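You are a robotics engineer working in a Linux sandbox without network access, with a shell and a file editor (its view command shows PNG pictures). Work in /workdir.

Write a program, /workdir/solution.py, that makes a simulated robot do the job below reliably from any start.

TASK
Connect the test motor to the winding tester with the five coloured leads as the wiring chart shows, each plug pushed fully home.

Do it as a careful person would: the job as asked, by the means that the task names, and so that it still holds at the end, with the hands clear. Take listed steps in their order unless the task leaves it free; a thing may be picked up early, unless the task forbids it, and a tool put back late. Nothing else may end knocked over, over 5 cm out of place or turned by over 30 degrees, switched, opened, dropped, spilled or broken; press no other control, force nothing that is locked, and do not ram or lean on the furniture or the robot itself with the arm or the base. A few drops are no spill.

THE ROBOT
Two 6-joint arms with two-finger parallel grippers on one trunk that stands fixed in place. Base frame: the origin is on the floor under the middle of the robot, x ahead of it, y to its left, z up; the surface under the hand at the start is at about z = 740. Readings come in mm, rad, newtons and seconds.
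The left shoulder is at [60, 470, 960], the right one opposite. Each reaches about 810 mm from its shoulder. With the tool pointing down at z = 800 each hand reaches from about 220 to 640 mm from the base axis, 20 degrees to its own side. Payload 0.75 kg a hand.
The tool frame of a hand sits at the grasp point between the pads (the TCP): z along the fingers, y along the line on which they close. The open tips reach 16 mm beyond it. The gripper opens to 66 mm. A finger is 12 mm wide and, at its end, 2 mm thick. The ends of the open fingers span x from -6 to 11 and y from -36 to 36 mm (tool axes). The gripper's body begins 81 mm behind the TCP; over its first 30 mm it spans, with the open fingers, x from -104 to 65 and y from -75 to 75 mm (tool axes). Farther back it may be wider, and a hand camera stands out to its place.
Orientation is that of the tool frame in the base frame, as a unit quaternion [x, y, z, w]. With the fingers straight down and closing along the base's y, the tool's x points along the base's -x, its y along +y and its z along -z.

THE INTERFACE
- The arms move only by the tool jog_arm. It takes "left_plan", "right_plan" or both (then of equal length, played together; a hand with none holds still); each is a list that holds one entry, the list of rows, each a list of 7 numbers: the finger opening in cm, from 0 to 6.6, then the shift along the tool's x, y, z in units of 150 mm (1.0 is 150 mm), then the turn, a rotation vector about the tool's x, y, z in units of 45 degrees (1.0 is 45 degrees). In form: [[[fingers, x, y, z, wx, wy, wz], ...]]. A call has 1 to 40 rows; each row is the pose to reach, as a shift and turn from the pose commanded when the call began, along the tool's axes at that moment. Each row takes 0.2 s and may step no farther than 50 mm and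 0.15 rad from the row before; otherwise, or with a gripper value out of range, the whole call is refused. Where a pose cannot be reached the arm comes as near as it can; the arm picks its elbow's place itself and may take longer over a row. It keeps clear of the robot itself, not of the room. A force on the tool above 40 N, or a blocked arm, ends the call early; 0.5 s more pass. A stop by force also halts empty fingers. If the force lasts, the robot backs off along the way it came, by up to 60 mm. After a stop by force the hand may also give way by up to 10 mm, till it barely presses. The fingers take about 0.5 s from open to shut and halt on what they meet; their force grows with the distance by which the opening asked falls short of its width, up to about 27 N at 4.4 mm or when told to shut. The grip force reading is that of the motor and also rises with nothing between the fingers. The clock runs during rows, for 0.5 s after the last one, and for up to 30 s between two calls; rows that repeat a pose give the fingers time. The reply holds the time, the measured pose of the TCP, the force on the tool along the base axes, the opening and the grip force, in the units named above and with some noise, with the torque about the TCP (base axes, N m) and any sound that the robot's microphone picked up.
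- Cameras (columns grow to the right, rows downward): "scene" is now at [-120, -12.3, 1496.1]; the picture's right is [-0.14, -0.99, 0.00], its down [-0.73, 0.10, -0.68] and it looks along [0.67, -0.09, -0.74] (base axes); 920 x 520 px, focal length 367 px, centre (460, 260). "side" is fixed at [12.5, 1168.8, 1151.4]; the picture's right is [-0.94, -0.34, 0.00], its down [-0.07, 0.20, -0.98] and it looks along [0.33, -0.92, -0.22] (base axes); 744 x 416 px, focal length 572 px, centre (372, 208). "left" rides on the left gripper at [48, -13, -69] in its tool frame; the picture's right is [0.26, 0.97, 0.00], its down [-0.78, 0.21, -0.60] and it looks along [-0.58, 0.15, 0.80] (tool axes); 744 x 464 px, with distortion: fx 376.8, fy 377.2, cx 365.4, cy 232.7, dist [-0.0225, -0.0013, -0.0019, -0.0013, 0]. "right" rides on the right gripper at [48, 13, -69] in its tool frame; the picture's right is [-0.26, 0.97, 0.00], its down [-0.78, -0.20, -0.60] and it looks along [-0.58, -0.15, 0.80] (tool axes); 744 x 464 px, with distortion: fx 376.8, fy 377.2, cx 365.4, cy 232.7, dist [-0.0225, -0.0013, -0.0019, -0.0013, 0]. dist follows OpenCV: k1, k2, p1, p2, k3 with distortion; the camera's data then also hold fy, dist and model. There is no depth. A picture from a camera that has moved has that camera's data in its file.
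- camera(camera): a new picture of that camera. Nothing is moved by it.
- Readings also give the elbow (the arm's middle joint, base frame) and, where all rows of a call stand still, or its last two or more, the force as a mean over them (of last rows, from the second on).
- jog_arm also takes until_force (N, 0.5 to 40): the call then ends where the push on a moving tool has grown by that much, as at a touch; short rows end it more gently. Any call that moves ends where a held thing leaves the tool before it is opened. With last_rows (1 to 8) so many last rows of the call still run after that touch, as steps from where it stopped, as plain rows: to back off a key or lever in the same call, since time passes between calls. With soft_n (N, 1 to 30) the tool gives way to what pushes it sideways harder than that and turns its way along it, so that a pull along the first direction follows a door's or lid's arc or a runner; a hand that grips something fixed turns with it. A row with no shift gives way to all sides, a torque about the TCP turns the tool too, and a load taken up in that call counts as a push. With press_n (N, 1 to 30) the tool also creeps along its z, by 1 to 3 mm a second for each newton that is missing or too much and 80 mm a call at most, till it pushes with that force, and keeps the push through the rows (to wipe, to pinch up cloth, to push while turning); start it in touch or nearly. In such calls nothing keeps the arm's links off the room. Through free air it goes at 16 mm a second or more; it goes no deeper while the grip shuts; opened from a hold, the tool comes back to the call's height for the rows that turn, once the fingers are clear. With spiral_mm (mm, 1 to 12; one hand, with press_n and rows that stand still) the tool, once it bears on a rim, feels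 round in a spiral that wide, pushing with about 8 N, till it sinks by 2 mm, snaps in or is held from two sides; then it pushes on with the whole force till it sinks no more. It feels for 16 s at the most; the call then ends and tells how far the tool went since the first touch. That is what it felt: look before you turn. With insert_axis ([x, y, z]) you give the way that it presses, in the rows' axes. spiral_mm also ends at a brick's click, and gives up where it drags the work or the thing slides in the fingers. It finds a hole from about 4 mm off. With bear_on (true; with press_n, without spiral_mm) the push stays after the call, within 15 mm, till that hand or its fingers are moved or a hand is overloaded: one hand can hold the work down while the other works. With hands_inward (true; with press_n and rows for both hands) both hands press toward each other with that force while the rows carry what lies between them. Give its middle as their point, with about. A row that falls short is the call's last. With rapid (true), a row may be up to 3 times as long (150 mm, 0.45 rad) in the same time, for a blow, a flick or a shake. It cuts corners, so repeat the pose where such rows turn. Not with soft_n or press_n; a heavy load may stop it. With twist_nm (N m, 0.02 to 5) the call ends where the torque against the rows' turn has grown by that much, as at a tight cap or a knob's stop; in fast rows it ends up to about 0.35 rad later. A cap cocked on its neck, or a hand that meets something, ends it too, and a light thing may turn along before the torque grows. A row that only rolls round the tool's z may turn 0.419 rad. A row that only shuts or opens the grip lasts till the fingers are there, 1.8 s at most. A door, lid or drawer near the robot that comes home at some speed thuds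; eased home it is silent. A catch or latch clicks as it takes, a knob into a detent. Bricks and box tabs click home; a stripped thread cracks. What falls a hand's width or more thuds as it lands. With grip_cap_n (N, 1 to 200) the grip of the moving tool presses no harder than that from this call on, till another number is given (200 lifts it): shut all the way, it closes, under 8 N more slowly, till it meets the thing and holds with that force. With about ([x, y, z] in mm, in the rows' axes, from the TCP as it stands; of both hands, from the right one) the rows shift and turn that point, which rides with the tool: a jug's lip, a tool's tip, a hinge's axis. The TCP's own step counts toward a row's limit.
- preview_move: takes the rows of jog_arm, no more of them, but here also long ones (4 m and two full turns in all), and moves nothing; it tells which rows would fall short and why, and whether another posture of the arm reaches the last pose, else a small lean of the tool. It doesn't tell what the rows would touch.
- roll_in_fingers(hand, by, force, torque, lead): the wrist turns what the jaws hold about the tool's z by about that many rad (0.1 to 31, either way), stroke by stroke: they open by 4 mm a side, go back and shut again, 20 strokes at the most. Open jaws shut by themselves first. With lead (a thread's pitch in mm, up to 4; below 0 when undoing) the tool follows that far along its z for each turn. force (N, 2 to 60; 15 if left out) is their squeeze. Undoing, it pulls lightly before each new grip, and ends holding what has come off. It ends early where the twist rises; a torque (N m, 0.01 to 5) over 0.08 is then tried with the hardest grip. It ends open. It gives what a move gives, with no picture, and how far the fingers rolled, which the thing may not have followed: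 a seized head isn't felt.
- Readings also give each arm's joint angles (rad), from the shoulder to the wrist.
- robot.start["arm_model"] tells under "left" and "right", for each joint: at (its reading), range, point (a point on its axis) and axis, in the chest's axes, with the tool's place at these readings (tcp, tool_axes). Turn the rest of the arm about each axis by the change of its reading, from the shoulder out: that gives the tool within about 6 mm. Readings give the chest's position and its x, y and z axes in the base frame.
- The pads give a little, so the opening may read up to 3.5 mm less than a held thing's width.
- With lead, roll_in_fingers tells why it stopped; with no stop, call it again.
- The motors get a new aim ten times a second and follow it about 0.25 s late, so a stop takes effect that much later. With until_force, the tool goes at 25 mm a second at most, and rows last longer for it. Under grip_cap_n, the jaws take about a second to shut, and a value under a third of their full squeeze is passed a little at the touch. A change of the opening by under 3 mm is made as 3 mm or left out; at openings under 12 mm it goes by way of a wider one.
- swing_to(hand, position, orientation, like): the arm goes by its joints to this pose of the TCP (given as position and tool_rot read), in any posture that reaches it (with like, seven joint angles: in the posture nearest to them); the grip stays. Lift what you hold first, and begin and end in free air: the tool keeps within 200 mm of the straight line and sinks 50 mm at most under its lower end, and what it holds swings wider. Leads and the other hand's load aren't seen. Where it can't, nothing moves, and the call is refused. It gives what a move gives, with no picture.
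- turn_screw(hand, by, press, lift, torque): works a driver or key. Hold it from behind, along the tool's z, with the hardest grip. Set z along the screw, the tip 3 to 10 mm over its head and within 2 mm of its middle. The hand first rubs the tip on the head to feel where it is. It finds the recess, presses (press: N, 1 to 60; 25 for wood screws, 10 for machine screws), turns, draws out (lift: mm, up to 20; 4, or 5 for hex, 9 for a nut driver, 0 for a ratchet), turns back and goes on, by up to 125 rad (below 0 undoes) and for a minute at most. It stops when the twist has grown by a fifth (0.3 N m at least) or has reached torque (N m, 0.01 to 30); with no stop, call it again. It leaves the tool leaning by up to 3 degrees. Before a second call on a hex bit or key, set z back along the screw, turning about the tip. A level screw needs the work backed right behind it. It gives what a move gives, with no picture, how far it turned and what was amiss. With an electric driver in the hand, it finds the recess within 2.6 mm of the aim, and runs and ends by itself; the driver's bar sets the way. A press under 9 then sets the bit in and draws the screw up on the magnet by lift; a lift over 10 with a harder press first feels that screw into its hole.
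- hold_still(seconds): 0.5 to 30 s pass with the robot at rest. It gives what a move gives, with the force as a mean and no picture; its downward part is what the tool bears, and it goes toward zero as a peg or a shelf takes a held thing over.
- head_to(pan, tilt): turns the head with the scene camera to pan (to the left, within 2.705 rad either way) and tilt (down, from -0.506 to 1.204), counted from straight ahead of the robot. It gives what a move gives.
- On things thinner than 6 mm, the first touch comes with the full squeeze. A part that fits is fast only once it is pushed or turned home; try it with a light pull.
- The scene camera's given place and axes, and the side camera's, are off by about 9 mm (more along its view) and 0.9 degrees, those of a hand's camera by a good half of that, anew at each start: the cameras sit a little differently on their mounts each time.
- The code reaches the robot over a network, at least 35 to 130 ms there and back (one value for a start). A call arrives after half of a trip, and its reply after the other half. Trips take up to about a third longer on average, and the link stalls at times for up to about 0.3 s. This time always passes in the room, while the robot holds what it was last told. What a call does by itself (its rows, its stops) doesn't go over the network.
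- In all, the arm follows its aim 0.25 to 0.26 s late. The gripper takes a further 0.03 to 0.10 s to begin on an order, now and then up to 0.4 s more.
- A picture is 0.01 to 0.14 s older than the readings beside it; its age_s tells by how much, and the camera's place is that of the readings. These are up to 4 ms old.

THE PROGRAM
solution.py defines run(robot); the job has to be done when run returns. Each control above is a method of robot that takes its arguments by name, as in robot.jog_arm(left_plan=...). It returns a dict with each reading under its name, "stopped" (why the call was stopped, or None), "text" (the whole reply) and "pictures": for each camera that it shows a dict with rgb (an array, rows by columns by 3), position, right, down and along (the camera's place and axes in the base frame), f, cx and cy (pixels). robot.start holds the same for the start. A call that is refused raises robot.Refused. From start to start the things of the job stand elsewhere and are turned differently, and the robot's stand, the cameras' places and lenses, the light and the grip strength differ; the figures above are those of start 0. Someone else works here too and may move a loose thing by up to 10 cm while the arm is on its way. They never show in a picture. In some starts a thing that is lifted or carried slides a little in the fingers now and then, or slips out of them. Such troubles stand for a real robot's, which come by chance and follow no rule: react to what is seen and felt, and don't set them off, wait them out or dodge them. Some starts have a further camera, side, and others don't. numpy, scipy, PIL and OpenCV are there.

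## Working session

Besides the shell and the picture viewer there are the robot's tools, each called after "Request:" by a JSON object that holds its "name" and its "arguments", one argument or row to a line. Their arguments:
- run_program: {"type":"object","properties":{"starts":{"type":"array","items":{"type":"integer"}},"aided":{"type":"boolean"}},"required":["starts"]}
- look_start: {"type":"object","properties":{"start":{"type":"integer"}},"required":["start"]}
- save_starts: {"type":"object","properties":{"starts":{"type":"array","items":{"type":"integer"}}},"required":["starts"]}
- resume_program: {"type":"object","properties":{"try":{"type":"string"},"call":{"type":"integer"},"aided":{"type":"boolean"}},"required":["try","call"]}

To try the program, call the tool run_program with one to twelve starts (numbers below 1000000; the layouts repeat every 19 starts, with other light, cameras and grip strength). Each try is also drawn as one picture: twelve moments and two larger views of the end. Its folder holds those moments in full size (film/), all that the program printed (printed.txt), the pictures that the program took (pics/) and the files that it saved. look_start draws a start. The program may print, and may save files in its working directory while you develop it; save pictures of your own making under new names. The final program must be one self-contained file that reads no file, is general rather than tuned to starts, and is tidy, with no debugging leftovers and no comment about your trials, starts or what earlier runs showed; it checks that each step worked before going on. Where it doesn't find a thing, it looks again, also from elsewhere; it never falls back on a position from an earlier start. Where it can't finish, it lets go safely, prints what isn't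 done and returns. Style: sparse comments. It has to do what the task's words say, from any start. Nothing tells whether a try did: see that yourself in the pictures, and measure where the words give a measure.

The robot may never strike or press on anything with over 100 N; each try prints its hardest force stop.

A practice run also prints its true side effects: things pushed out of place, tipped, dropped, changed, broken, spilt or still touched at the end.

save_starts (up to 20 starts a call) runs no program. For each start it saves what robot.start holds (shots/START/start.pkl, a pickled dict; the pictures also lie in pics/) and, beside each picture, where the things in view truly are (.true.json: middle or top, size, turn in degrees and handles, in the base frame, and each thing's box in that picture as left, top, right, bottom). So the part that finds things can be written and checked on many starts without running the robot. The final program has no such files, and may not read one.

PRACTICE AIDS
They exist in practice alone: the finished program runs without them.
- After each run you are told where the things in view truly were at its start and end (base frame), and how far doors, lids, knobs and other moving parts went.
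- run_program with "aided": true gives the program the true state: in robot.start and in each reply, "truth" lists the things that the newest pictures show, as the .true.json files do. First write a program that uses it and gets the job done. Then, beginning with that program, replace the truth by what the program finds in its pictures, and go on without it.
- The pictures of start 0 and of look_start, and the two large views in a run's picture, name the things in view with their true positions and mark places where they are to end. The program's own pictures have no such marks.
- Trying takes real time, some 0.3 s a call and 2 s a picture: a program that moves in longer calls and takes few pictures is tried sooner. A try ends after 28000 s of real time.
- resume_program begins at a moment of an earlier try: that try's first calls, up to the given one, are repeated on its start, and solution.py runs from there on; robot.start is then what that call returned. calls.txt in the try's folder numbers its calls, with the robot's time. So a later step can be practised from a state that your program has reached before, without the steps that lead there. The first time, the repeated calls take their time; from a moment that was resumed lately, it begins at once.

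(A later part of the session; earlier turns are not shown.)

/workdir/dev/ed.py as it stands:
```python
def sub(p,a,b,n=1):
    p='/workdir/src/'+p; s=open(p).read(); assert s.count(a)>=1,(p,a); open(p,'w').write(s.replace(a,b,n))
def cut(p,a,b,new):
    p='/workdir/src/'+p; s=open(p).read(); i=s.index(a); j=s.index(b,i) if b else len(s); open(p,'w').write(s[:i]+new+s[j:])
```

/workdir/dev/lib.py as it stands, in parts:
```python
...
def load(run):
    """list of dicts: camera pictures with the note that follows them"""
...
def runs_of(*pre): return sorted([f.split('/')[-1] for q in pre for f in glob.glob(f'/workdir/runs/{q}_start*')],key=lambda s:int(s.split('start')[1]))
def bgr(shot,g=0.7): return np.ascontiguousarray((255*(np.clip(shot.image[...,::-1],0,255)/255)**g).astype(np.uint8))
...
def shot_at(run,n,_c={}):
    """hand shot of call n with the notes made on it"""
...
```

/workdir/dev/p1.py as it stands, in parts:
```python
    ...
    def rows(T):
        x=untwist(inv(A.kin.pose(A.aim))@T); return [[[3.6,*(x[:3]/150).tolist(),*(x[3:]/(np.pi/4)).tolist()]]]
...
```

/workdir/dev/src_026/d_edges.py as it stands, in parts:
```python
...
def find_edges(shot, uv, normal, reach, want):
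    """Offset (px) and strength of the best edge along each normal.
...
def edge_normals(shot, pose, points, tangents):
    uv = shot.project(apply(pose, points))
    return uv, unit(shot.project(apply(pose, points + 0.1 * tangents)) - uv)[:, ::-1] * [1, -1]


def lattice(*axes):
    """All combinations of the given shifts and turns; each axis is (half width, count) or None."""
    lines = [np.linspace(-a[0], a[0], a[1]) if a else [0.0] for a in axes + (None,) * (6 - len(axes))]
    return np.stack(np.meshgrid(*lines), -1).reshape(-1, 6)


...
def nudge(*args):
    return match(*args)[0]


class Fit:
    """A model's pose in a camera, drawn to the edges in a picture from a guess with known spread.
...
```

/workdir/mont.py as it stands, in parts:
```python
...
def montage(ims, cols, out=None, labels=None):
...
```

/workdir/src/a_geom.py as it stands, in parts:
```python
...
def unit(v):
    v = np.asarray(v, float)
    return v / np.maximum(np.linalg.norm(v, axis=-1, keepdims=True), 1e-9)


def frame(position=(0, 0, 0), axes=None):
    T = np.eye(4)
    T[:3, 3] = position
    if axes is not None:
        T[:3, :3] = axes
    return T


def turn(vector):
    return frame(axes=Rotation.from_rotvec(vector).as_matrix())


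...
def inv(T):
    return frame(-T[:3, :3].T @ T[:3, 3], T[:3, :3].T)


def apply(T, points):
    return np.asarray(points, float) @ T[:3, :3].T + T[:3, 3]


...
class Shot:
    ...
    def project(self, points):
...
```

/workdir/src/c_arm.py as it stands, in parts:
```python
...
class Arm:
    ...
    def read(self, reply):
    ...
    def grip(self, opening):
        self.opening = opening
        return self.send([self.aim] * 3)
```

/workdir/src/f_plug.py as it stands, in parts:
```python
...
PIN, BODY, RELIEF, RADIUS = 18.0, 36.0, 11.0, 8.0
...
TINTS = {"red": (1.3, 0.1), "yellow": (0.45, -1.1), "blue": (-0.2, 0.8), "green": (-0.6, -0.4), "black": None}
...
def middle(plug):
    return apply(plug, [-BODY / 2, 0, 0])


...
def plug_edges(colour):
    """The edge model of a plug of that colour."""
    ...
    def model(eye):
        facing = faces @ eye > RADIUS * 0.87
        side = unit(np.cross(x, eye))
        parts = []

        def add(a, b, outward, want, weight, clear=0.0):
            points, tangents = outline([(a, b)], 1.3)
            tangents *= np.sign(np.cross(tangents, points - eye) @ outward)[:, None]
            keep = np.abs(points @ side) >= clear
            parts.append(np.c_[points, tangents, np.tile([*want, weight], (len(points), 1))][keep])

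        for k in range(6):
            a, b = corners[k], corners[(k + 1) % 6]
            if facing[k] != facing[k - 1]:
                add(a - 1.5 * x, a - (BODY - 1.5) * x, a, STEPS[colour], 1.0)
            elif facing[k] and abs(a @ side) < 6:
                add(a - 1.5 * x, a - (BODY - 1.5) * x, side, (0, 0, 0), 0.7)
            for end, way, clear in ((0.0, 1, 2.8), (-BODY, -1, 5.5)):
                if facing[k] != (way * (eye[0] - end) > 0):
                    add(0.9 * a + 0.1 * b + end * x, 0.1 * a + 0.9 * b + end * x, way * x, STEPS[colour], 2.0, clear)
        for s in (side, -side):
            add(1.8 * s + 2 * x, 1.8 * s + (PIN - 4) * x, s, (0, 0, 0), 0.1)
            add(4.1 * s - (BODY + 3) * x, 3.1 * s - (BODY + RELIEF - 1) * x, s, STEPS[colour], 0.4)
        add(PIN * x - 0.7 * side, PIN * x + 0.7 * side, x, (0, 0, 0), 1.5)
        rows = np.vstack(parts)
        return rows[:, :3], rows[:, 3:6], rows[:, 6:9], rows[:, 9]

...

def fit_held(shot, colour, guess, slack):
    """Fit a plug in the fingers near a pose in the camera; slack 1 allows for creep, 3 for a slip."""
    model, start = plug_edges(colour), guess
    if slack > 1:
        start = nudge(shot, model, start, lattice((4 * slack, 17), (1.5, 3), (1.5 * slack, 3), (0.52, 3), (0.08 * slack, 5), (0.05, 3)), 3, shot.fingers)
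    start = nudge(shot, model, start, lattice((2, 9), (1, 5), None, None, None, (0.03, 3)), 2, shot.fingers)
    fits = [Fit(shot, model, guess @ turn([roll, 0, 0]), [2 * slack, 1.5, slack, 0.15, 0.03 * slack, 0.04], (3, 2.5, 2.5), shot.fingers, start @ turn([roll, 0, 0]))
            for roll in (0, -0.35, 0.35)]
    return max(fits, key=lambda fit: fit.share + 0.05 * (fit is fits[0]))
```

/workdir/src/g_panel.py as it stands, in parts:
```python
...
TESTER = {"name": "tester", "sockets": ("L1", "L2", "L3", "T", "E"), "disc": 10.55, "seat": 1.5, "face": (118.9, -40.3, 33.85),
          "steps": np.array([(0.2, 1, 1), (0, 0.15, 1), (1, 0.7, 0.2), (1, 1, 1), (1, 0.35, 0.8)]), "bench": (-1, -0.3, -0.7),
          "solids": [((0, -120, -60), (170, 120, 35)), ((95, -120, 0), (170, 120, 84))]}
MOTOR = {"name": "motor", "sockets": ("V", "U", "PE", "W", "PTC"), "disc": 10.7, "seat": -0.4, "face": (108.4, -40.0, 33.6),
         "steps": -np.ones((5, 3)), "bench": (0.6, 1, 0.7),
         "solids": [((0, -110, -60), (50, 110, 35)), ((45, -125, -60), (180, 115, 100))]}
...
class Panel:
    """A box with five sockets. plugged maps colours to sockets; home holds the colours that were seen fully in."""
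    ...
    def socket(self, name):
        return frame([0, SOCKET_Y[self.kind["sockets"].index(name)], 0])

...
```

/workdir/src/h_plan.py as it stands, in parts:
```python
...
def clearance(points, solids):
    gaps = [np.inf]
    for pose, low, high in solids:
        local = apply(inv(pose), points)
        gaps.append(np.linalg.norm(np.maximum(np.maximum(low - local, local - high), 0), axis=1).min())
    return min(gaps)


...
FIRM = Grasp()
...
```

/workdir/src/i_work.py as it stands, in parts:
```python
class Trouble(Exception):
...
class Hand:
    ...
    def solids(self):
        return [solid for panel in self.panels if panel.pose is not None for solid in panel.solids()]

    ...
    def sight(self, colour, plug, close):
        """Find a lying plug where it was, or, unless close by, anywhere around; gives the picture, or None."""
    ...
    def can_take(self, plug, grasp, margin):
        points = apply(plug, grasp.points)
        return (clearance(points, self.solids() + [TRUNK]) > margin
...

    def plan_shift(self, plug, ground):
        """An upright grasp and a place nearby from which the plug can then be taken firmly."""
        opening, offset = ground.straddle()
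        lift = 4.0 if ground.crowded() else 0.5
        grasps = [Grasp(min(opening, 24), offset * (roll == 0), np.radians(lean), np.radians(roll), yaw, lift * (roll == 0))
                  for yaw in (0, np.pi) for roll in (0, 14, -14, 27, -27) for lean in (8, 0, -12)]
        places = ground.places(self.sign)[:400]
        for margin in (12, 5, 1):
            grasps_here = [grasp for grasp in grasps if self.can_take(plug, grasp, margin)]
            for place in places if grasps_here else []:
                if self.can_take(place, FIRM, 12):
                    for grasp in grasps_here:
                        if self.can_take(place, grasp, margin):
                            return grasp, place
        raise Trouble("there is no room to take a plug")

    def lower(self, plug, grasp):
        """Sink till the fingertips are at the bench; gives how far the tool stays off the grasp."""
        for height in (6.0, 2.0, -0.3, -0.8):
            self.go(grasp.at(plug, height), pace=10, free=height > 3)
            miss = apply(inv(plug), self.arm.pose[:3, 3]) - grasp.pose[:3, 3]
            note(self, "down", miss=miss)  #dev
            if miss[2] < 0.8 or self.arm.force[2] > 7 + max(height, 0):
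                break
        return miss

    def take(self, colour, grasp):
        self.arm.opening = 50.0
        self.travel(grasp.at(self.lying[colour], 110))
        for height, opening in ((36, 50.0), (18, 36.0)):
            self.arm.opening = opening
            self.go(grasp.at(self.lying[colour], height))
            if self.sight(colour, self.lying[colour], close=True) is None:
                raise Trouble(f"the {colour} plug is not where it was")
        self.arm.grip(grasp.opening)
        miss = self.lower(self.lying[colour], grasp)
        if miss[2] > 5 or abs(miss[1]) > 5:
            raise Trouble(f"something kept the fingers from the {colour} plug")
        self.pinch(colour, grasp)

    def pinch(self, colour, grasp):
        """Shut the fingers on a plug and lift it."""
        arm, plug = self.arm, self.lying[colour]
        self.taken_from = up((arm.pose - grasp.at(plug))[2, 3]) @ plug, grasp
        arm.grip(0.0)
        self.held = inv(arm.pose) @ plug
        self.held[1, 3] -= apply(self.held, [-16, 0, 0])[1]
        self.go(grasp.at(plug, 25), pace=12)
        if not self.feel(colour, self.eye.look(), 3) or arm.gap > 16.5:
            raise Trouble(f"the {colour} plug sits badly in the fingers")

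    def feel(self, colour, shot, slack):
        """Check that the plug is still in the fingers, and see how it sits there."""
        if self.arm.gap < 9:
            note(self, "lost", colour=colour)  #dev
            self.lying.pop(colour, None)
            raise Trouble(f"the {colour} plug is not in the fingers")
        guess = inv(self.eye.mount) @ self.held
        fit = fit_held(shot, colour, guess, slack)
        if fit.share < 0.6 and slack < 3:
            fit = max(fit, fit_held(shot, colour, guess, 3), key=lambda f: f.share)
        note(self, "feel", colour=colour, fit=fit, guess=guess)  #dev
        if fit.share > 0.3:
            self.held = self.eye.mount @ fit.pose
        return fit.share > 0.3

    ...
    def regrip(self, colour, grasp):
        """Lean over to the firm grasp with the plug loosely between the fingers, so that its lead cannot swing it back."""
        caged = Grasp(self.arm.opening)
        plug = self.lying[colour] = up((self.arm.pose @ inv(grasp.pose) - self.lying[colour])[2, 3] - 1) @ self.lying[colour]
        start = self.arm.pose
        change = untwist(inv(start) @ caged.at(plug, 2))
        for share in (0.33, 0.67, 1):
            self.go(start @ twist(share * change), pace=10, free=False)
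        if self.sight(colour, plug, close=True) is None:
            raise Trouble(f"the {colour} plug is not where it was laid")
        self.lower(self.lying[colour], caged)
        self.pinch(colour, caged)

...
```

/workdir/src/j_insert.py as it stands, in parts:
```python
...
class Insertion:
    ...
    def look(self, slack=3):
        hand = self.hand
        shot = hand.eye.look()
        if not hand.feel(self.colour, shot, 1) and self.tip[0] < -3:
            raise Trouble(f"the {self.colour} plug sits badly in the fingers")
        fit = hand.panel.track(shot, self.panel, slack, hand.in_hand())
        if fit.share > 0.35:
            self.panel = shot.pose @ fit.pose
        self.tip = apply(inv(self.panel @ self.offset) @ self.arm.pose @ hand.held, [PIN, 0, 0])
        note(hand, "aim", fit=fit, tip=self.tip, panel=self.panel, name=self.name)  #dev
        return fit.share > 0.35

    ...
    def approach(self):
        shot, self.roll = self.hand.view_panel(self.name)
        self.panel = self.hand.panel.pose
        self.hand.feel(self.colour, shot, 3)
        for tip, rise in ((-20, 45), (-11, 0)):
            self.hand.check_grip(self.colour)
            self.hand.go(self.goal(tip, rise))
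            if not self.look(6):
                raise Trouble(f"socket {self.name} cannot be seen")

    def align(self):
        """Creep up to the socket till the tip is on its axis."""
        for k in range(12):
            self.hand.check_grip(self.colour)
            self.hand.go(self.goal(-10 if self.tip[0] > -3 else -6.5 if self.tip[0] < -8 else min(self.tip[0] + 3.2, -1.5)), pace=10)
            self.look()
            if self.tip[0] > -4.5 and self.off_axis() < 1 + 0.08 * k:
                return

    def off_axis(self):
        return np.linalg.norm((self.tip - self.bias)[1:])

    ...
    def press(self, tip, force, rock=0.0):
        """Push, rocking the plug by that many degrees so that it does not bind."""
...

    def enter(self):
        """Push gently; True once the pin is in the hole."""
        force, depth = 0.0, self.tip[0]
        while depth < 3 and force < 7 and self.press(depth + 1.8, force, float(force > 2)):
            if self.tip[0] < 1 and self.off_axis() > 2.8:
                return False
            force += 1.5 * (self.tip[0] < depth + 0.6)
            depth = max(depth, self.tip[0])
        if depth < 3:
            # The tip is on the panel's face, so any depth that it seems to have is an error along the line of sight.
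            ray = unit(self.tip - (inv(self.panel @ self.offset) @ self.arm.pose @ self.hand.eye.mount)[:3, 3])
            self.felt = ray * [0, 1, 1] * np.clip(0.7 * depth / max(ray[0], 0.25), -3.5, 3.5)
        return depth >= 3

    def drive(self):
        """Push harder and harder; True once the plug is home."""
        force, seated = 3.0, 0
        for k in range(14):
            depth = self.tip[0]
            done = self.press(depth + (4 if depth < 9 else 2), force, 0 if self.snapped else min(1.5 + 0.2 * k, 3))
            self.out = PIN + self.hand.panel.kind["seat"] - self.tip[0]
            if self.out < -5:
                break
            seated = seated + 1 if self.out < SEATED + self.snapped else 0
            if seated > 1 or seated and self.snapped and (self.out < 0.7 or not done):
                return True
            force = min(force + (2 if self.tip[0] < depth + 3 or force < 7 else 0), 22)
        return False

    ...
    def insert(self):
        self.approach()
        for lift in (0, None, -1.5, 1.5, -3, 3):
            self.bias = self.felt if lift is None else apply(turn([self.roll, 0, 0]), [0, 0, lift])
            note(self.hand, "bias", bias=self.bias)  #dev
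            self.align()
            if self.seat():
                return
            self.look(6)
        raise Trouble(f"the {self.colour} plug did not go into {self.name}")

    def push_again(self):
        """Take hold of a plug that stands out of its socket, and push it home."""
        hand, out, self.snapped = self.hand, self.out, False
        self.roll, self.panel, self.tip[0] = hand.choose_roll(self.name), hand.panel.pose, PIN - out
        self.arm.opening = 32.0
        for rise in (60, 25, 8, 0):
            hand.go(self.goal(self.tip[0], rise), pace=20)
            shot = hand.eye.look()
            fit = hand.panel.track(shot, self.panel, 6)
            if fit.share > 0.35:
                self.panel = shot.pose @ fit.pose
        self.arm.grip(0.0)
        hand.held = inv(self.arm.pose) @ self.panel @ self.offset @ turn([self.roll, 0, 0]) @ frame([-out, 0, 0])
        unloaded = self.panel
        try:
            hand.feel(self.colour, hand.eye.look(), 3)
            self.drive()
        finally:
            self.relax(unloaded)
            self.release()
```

View /workdir/view/a.png

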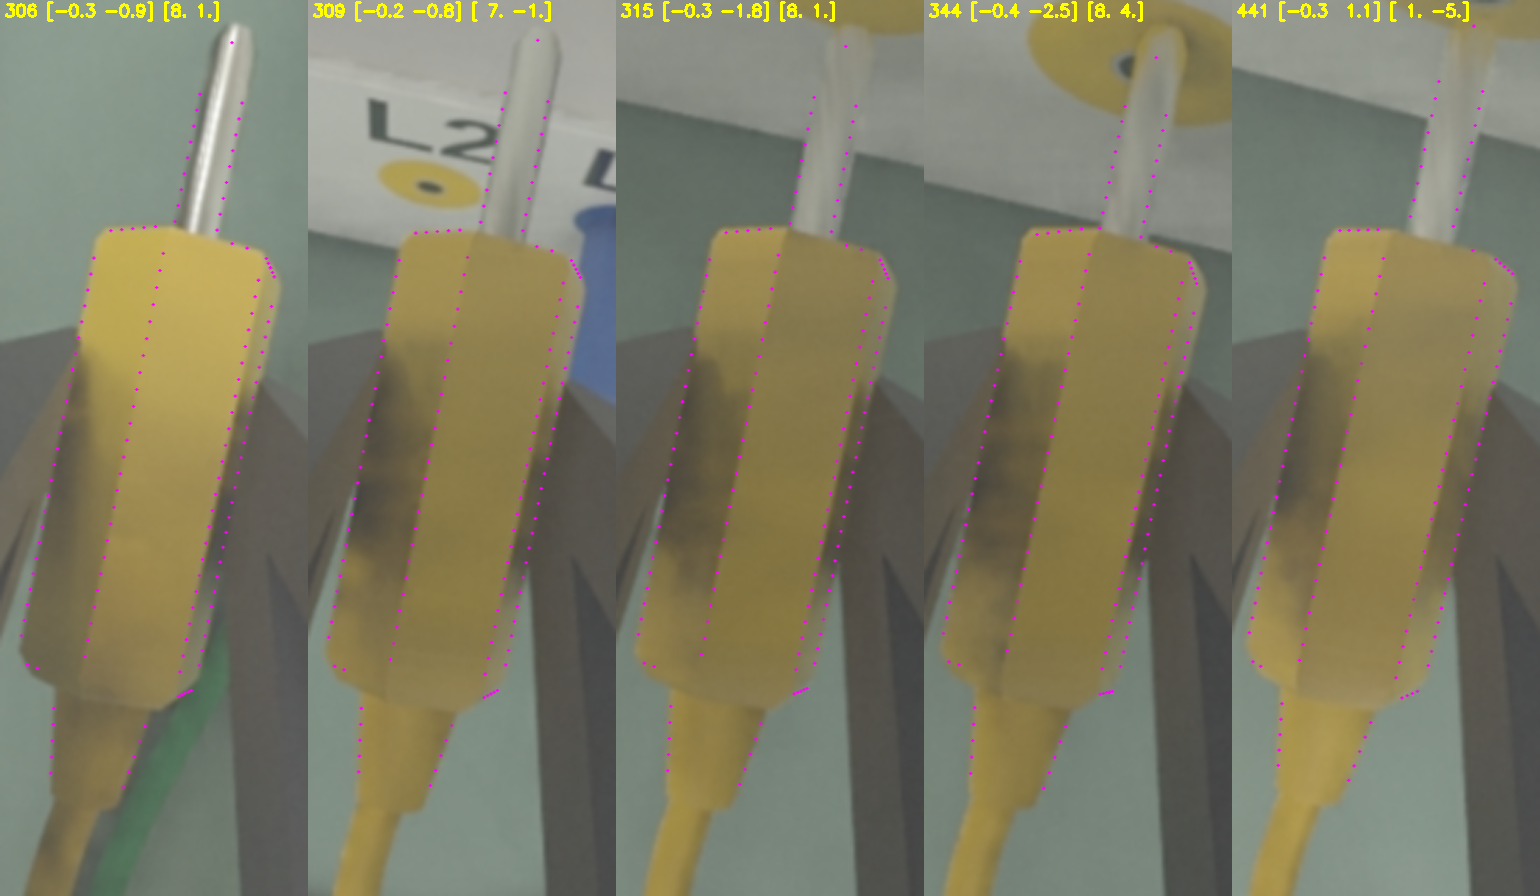

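```bash
cd /workdir/dev && python - <<'E'
from ed import *
sub('i_work.py','miss[2] > 5 or abs(miss[1]) > 5','miss[2] > 8.5 or abs(miss[1]) > 5')
sub('i_work.py','''                raise Trouble(f"the {colour} plug is not where it was")
        self.arm.grip(grasp.opening)''','''                raise Trouble(f"the {colour} plug is not where it was")
            if clearance(apply(self.lying[colour], grasp.points), self.solids()) <= 0:
                raise Trouble(f"the {colour} plug lies too close to a box")
        self.arm.grip(grasp.opening)''')
sub('i_work.py','''        self.lower(self.lying[colour], caged)
''','''        self.lying[colour] = frame(middle(self.lying[colour]) - middle(plug)) @ plug
        self.lower(self.lying[colour], caged)
''')
cut('i_work.py','        for margin in (12, 5, 1):','    def lower(','''        for margin, room in ((12, 25), (12, 12), (5, 12), (1, 12)):
            grasps_here = [grasp for grasp in grasps if self.can_take(plug, grasp, margin)]
            for place in places if grasps_here else []:
                if self.can_take(place, FIRM, room):
                    for grasp in grasps_here:
                        if self.can_take(place, grasp, margin):
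                            return grasp, place
        raise Trouble("there is no room to take a plug")

''')
E
cat > h1.py <<'E'
"""dataset of insertions: feel pictures before entry, in-hole poses"""
from lib import *
D=[]
for run in runs_of(*sys.argv[1:]):
    st,L=pickle.load(open(f'/workdir/runs/{run}/log.pkl','rb')); cur=None
    for e in L:
        if e[0]!='note': continue
        N=e[3]
        if e[2] in('job','down'): cur=dict(run=run,feels=[],holes=[],pressed=False); D.append(cur)
        if cur is None: continue
        if e[2]=='feel' and not cur['pressed']: cur['feels'].append((e[1],N['guess'])); cur.update(colour=N['colour'],side=N['side'],mount=N['mount'],old=N['mount']@N['fit']['pose'])
        if e[2]=='press': cur['pressed']=True
        if e[2]=='aim' and 2.5<N['tip'][0]<10 and cur['pressed']:
            Pn=Panel(TESTER if N['side']=='left' else MOTOR); cur['holes'].append((inv(N['panel']@Pn.socket(N['name']))@N['pose'],N['tip'])); cur['name']=N['name']
D=[d for d in D if d['holes'] and d['feels']]
pickle.dump(D,open('h1.pkl','wb')); print(len(D),sum(len(d['feels']) for d in D))
E=np.array([np.median([apply(T@d['old'],[PIN,0,0])[1:] for T,_ in d['holes']],0) for d in D]); print('old pre-entry',E.mean(0),E.std(0))
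E2=np.array([np.median([t[1:] for T,t in d['holes']],0) for d in D]); print('in hole',E2.mean(0),E2.std(0))
for s in('left','right'):
  for c in TINTS:
    k=[i for i,d in enumerate(D) if d['colour']==c and d['side']==s]; print(s,c,np.round(E[k,1],1))
E
python h1.py 024 027
```

```text
94 734
old pre-entry [ 0.03 -0.71] [0.33 1.51]
in hole [ 0.02 -0.73] [0.21 1.18]
left red [-0.2  0.2 -0.6 -0.9 -1.2 -1.6 -0.6 -0.6 -1.2 -0.6]
left yellow [ -2.6  -1.  -11.3  -2.5  -1.8  -0.8  -1.3  -2.9  -0.8]
left blue [-0.6 -0.9  0.5 -0.3 -0.3 -1.2 -0.7 -0.  -2.2  0.1]
left green [-0.8 -1.5 -0.5 -0.3 -0.7 -0.3  0.5 -3.6 -0.5]
left black [-0.7  0.5 -0.5 -3.3 -0.6 -0.4 -0.6 -0.6]
right red [-0.3 -0.5 -1.5 -1.2 -3.2 -0.4  0.3 -0.9  0.7  0.6]
right yellow [-0.  -0.6  1.2 -2.6  0.5 -2.   0.2 -0.9 -0.5]
right blue [ 0.8 -2.1 -0.3  0.6 -1.3  0.2  0.5  0.7 -0.1  1. ]
right green [ 0.  -0.8 -0.3  0.4 -1.1  0.6  0.   0.7 -0.7  0.9]
right black [-3.5  1.  -0.5 -0.8  0.2  0.4  0.4 -1.5  0.6]
```

```bash
cd /workdir/dev && cat > h3.py <<'E'
from lib import *
D=pickle.load(open('h1.pkl','rb')); ims=[]; lab=[]; rows=[]
for d in D:
    n=d['feels'][0][0]; sh,N=shot_at(d['run'],n); P=N['feel']['fit']['pose']
    err=np.median([apply(T@d['mount']@P,[PIN,0,0])[2] for T,_ in d['holes']])
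    uv,nrm=edge_normals(sh,P,np.array([[PIN,0,0.]]),np.array([[1.,0,0]])); way=nrm[:,::-1]*[-1,1]
    a=sh.project(apply(P,[[PIN,0,0],[PIN+1,0,0]])); way=unit(a[1]-a[0])[None]
    off,st=find_edges(sh,uv,way,10,np.zeros((1,3))); rows.append((err,off[0],st[0]))
    x,y=np.round(uv[0]).astype(int); im=cv2.resize(cv2.getRectSubPix(bgr(sh,.6),(30,40),tuple(map(float,uv[0]))),None,fx=3.2,fy=3.2,interpolation=cv2.INTER_CUBIC)
    cv2.circle(im,(48,64),2,(255,0,255),-1); q=(48,64)+way[0]*off[0]*3.2; cv2.circle(im,tuple(q.astype(int)),2,(0,255,255),-1); ims.append(im); lab.append('%.1f'%err)
R=np.array(rows); print(np.percentile(R[:,1],[5,25,50,75,95]),np.percentile(R[:,2],[5,25,50,75,95]),np.corrcoef(R[:,0],R[:,1])[0,1],R[:,0].mean(),R[:,0].std())
k=np.argsort(R[:,0]); montage([ims[i] for i in k],16,'/workdir/view/a.png',[lab[i] for i in k])
E
python h3.py
```

```text
[-0.2   0.32  2.07  3.17  4.42] [0.2  0.25 0.31 0.4  0.54] -0.5504175300204909 -0.6296600082397269 1.521882668789725
```

View /workdir/view/a.png

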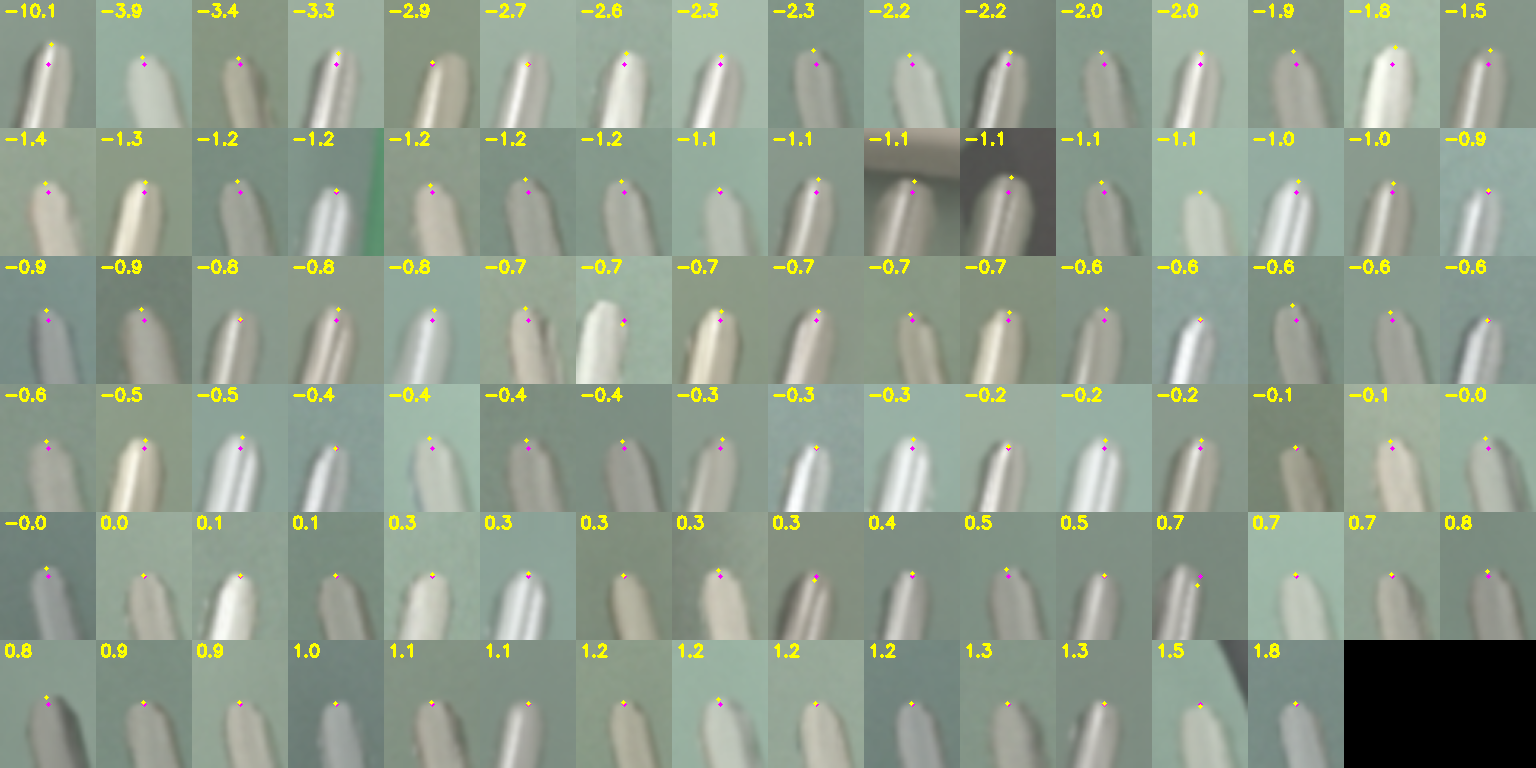

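```bash
cd /workdir/dev && cat > h2.py <<'E'
from lib import *
import multiprocessing as mp
cv2.setNumThreads(1)
D=[d for d in pickle.load(open('h1.pkl','rb'))]
base=plug_edges
def edges_with(tip,w,wend=1,wside=1):
    def f(colour):
        m=base(colour)
        def model(eye):
            p,t,want,weight=m(eye); p=p.copy(); weight=weight.copy(); k=p[:,0]>17.5; p[k,0]=tip; weight[weight==2]*=wend; weight[weight==0.1]*=wside; weight[k]=w
            return p,t,want,weight
        return model
    return f
def make(tip=18,w=1.5,r3=(3,2.5,2.5),r1=(3,2.5,2.5),sz=1,sp=0.03,wend=1,wside=1,rolls=(0,-.35,.35),wshare=False):
    E=edges_with(tip,w,wend,wside)
    def fit(shot,colour,guess,slack):
        model,start=E(colour),guess
        if slack>1: start=nudge(shot,model,start,lattice((4*slack,17),(1.5,3),(1.5*slack,3),(0.52,3),(0.08*slack,5),(0.05,3)),3,shot.fingers)
        start=nudge(shot,model,start,lattice((2,9),(1,5),None,None,None,(0.03,3)),2,shot.fingers)
        fits=[Fit(shot,model,guess@turn([roll,0,0]),[2*slack,1.5,slack if slack>1 else sz,0.15,0.03*slack if slack>1 else sp,0.04],r3 if slack>1 else r1,shot.fingers,start@turn([roll,0,0])) for roll in rolls]
        return max(fits,key=lambda f:f.share+0.05*(f is fits[0]))
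    return fit
exec(open(sys.argv[1]).read())
def one(d):
    shots=[shot_at(d['run'],n)[0] for n,_ in d['feels'][:8]]; out=[]
    for name,f in V.items():
        g=d['feels'][0][1]; r=[]
        for k,sh in enumerate(shots):
            F=f(sh,d['colour'],g,3 if k<2 else 1)
            if F.share<.6 and k>=2: F=max(F,f(sh,d['colour'],g,3),key=lambda x:x.share)
            if F.share>.3: g=F.pose
            r.append([*np.median([apply(T@d['mount']@g,[PIN,0,0])[1:] for T,_ in d['holes']],0),F.share])
        out.append([r[0],r[1],r[-1]])
    return out
D=[d for d in D if len(d['feels'])<14]
with mp.Pool(2) as P: R=np.array(P.map(one,D))
pickle.dump(R,open('h2.pkl','wb'))
for k,name in enumerate(V):
    print('%-14s'%name,*['| y sd %.2f z %.2f sd %.2f max %.1f sh %.2f'%(R[:,k,j,0].std(),R[:,k,j,1].mean(),R[:,k,j,1].std(),abs(R[:,k,j,1]).max(),R[:,k,j,2].mean()) for j in (0,1,2)])
E
cat > v.py <<'E'
V={'old':make(),'tip':make(18.4,4),'tip reach':make(18.4,4,(7,4,3,2.5)),'tip reach tight':make(18.4,4,(7,4,3,2.5),sz=.3,sp=.01),'w10':make(18.4,10,(7,5,3,2.5),sz=.3,sp=.01,wside=3)}
E
time python h2.py v.py
```

```text
old            | y sd 0.51 z -0.64 sd 1.54 max 10.1 sh 0.80 | y sd 0.46 z -0.58 sd 1.55 max 9.5 sh 0.82 | y sd 0.33 z -0.68 sd 1.54 max 11.3 sh 0.81
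tip            | y sd 0.54 z -0.57 sd 1.45 max 10.1 sh 0.80 | y sd 0.46 z -0.63 sd 1.38 max 9.5 sh 0.82 | y sd 0.38 z -0.52 sd 1.57 max 11.5 sh 0.82
tip reach      | y sd 0.46 z -0.64 sd 1.56 max 10.6 sh 0.83 | y sd 0.37 z -0.51 sd 1.36 max 9.7 sh 0.84 | y sd 0.34 z -0.49 sd 1.55 max 11.6 sh 0.82
tip reach tight | y sd 0.46 z -0.64 sd 1.56 max 10.6 sh 0.83 | y sd 0.37 z -0.51 sd 1.36 max 9.7 sh 0.84 | y sd 0.33 z -0.49 sd 1.37 max 9.7 sh 0.82
w10            | y sd 0.46 z -0.65 sd 1.37 max 7.5 sh 0.84 | y sd 0.38 z -0.44 sd 1.29 max 8.0 sh 0.84 | y sd 0.32 z -0.40 sd 1.33 max 7.3 sh 0.82
real	1m32.741s
user	2m52.199s
sys	0m1.750s
```

```bash
cd /workdir/dev && python - <<'E'
import pickle,numpy as np
R=pickle.load(open('h2.pkl','rb')); D=[d for d in pickle.load(open('h1.pkl','rb')) if len(d['feels'])<14]
ok=abs(R[:,0,2,1])<8
for k in range(R.shape[1]):
    print(k,*['| z %.2f sd %.2f min %.1f max %.1f'%(R[ok,k,j,1].mean(),R[ok,k,j,1].std(),R[ok,k,j,1].min(),R[ok,k,j,1].max()) for j in (0,1,2)])
for i in np.argsort(R[:,4,2,1])[:10]: print(D[i]['run'],D[i]['feels'][0][0],D[i]['colour'],D[i]['name'],R[i,:,2,1].round(1),R[i,4,:,1].round(1),[t.round(1).tolist() for _,t in D[i]['holes']])
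E
```

```text
0 | z -0.53 sd 1.17 min -4.0 max 1.7 | z -0.48 sd 1.24 min -4.5 max 2.0 | z -0.56 sd 1.06 min -3.6 max 1.4
1 | z -0.47 sd 1.05 min -3.9 max 2.2 | z -0.53 sd 1.03 min -4.4 max 1.3 | z -0.40 sd 1.07 min -4.1 max 1.3
2 | z -0.53 sd 1.15 min -6.9 max 1.0 | z -0.41 sd 0.97 min -3.8 max 2.0 | z -0.37 sd 1.02 min -4.1 max 1.3
3 | z -0.53 sd 1.15 min -6.9 max 1.0 | z -0.41 sd 0.97 min -3.8 max 2.0 | z -0.39 sd 0.97 min -3.9 max 1.9
4 | z -0.57 sd 1.16 min -6.9 max 1.0 | z -0.36 sd 1.02 min -3.8 max 2.0 | z -0.32 sd 1.12 min -5.4 max 2.2
027_start6 306 yellow L2 [-11.3 -11.5 -11.6  -9.7  -7.3] [-7.5 -8.  -7.3] [[2.7, -0.5, -3.9], [2.6, 0.1, -4.2]]
024_start9 549 black T [-1.9 -2.9 -2.9 -3.  -5.4] [-3.7 -2.7 -5.4] [[4.6, 0.4, -3.4]]
027_start2 635 black PTC [-3.3 -4.1 -4.1 -3.9 -4. ] [-3.9 -3.8 -4. ] [[5.7, 0.1, -1.0], [6.2, 0.6, -5.8], [6.1, 0.6, -5.9], [9.2, 0.6, -3.2]]
027_start27 532 yellow V [-2.  -3.  -3.  -2.8 -2.9] [-3.2 -2.5 -2.9] [[5.9, 0.9, -1.6]]
024_start9 411 yellow L2 [-1.8 -1.6 -1.9 -2.4 -2.8] [-2.3 -2.5 -2.8] [[4.7, 0.1, -2.1]]
027_start27 582 yellow L2 [-0.8 -0.3 -0.3 -1.9 -2.5] [-6.9 -3.  -2.5] [[3.5, 0.1, -1.2]]
027_start2 189 yellow L2 [-2.6 -1.7 -1.7 -2.7 -2.2] [-1.8 -2.7 -2.2] [[5.3, -0.2, -1.5]]
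027_start31 258 blue L3 [-2.2 -2.6 -2.7 -1.9 -1.9] [-1.3 -1.9 -1.9] [[5.5, -0.0, -2.4]]
027_start33 104 black T [-0.6 -1.9 -1.9 -1.7 -1.8] [-2.  -1.6 -1.8] [[3.6, 0.2, -0.7]]
027_start2 554 blue W [-2.  -1.8 -1.8 -1.8 -1.8] [-1.8 -1.8 -1.8] [[5.8, 0.2, -1.1]]
```

```bash
cd /workdir/dev && python - <<'E'
from ed import *
sub('f_plug.py','add(PIN * x - 0.7 * side, PIN * x + 0.7 * side, x, (0, 0, 0), 1.5)','add((PIN + 0.4) * x - 0.7 * side, (PIN + 0.4) * x + 0.7 * side, x, (0, 0, 0), 4.0)')
cut('f_plug.py','    fits = [Fit(shot, model, guess @ turn','    return max(fits','''    spread, reaches = ([6, 1.5, 3, 0.15, 0.09, 0.04], (7, 4, 3, 2.5)) if slipped else ([2, 1.5, 0.5, 0.15, 0.02, 0.04], (3, 2.5, 2.5))
    fits = [Fit(shot, model, guess @ turn([roll, 0, 0]), spread, reaches, shot.fingers, start @ turn([roll, 0, 0]))
            for roll in (0, -0.35, 0.35)]
''')
cut('f_plug.py','def fit_held(','    start = nudge(shot, model, start, lattice((2, 9)','''def fit_held(shot, colour, guess, slipped):
    """Fit a plug in the fingers near a pose in the camera, from which it may have crept or even slipped."""
    model, start = plug_edges(colour), guess
    if slipped:
        start = nudge(shot, model, start, lattice((12, 17), (1.5, 3), (4.5, 3), (0.52, 3), (0.24, 5), (0.05, 3)), 3, shot.fingers)
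''')
sub('i_work.py','def feel(self, colour, shot, slack):','def feel(self, colour, shot, slipped=True):')
sub('i_work.py','''        fit = fit_held(shot, colour, guess, slack)
        if fit.share < 0.6 and slack < 3:
            fit = max(fit, fit_held(shot, colour, guess, 3), key=lambda f: f.share)''','''        fit = fit_held(shot, colour, guess, slipped)
        if fit.share < 0.6 and not slipped:
            fit = max(fit, fit_held(shot, colour, guess, True), key=lambda f: f.share)''')
sub('i_work.py','self.feel(colour, self.eye.look(), 3)','self.feel(colour, self.eye.look())')
sub('j_insert.py','hand.feel(self.colour, shot, 1)','hand.feel(self.colour, shot, slipped=False)')
sub('j_insert.py','self.hand.feel(self.colour, shot, 3)','self.hand.feel(self.colour, shot)')
sub('j_insert.py','hand.feel(self.colour, hand.eye.look(), 3)','hand.feel(self.colour, hand.eye.look())')
cut('j_insert.py','    def enter(self):','    def drive(','''    def sight_error(self):
        """A tip on the panel's face can seem to lie deeper or short of it only by an error along the line of sight."""
        ray = unit(self.tip - (inv(self.panel @ self.offset) @ self.arm.pose @ self.hand.eye.mount)[:3, 3])
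        return ray * [0, 1, 1] * np.clip(0.7 * self.tip[0] / max(ray[0], 0.25), -3.5, 3.5)

    def enter(self):
        """Push gently; True once the pin is in the hole."""
        force, depth = 0.0, self.tip[0]
        while depth < 3 and force < 7 and self.press(depth + 1.8, force, float(force > 2)):
            if self.tip[0] < depth + 0.6:
                force, self.felt = force + 1.5, self.sight_error()
            if self.tip[0] < 1 and min(self.off_axis(self.bias), self.off_axis(self.felt)) > 2.8:
                return False
            depth = max(depth, self.tip[0])
        return depth >= 3

''')
sub('j_insert.py','''    def off_axis(self):
        return np.linalg.norm((self.tip - self.bias)[1:])''','''    def off_axis(self, bias):
        return np.linalg.norm((self.tip - bias)[1:])''')
sub('j_insert.py','self.off_axis() < 1 +','self.off_axis(self.bias) < 1 +')
sub('j_insert.py','(0, None, -1.5, 1.5, -3, 3)','(0, None, None, -2, 2)')
E
cd .. && grep -n "slack\|off_axis" src/*.py | cut -c1-140 && python build.py dev
```

```text
src/g_panel.py:76:    def track(self, shot, pose, slack, hidden=()):
src/g_panel.py:77:        """Fit the panel near a pose that may be off by slack (mm)."""
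src/g_panel.py:80:        for size in (slack, 1.5):
src/g_panel.py:83:        return Fit(shot, self.edges, guess, np.repeat([slack, 0.006 * slack], 3), (4, 3, 3), mask, start)
src/j_insert.py:15:    def look(self, slack=3):
src/j_insert.py:20:        fit = hand.panel.track(shot, self.panel, slack, hand.in_hand())
src/j_insert.py:46:            if self.tip[0] > -4.5 and self.off_axis(self.bias) < 1 + 0.08 * k:
src/j_insert.py:49:    def off_axis(self, bias):
src/j_insert.py:86:            if self.tip[0] < 1 and min(self.off_axis(self.bias), self.off_axis(self.felt)) > 2.8:
```

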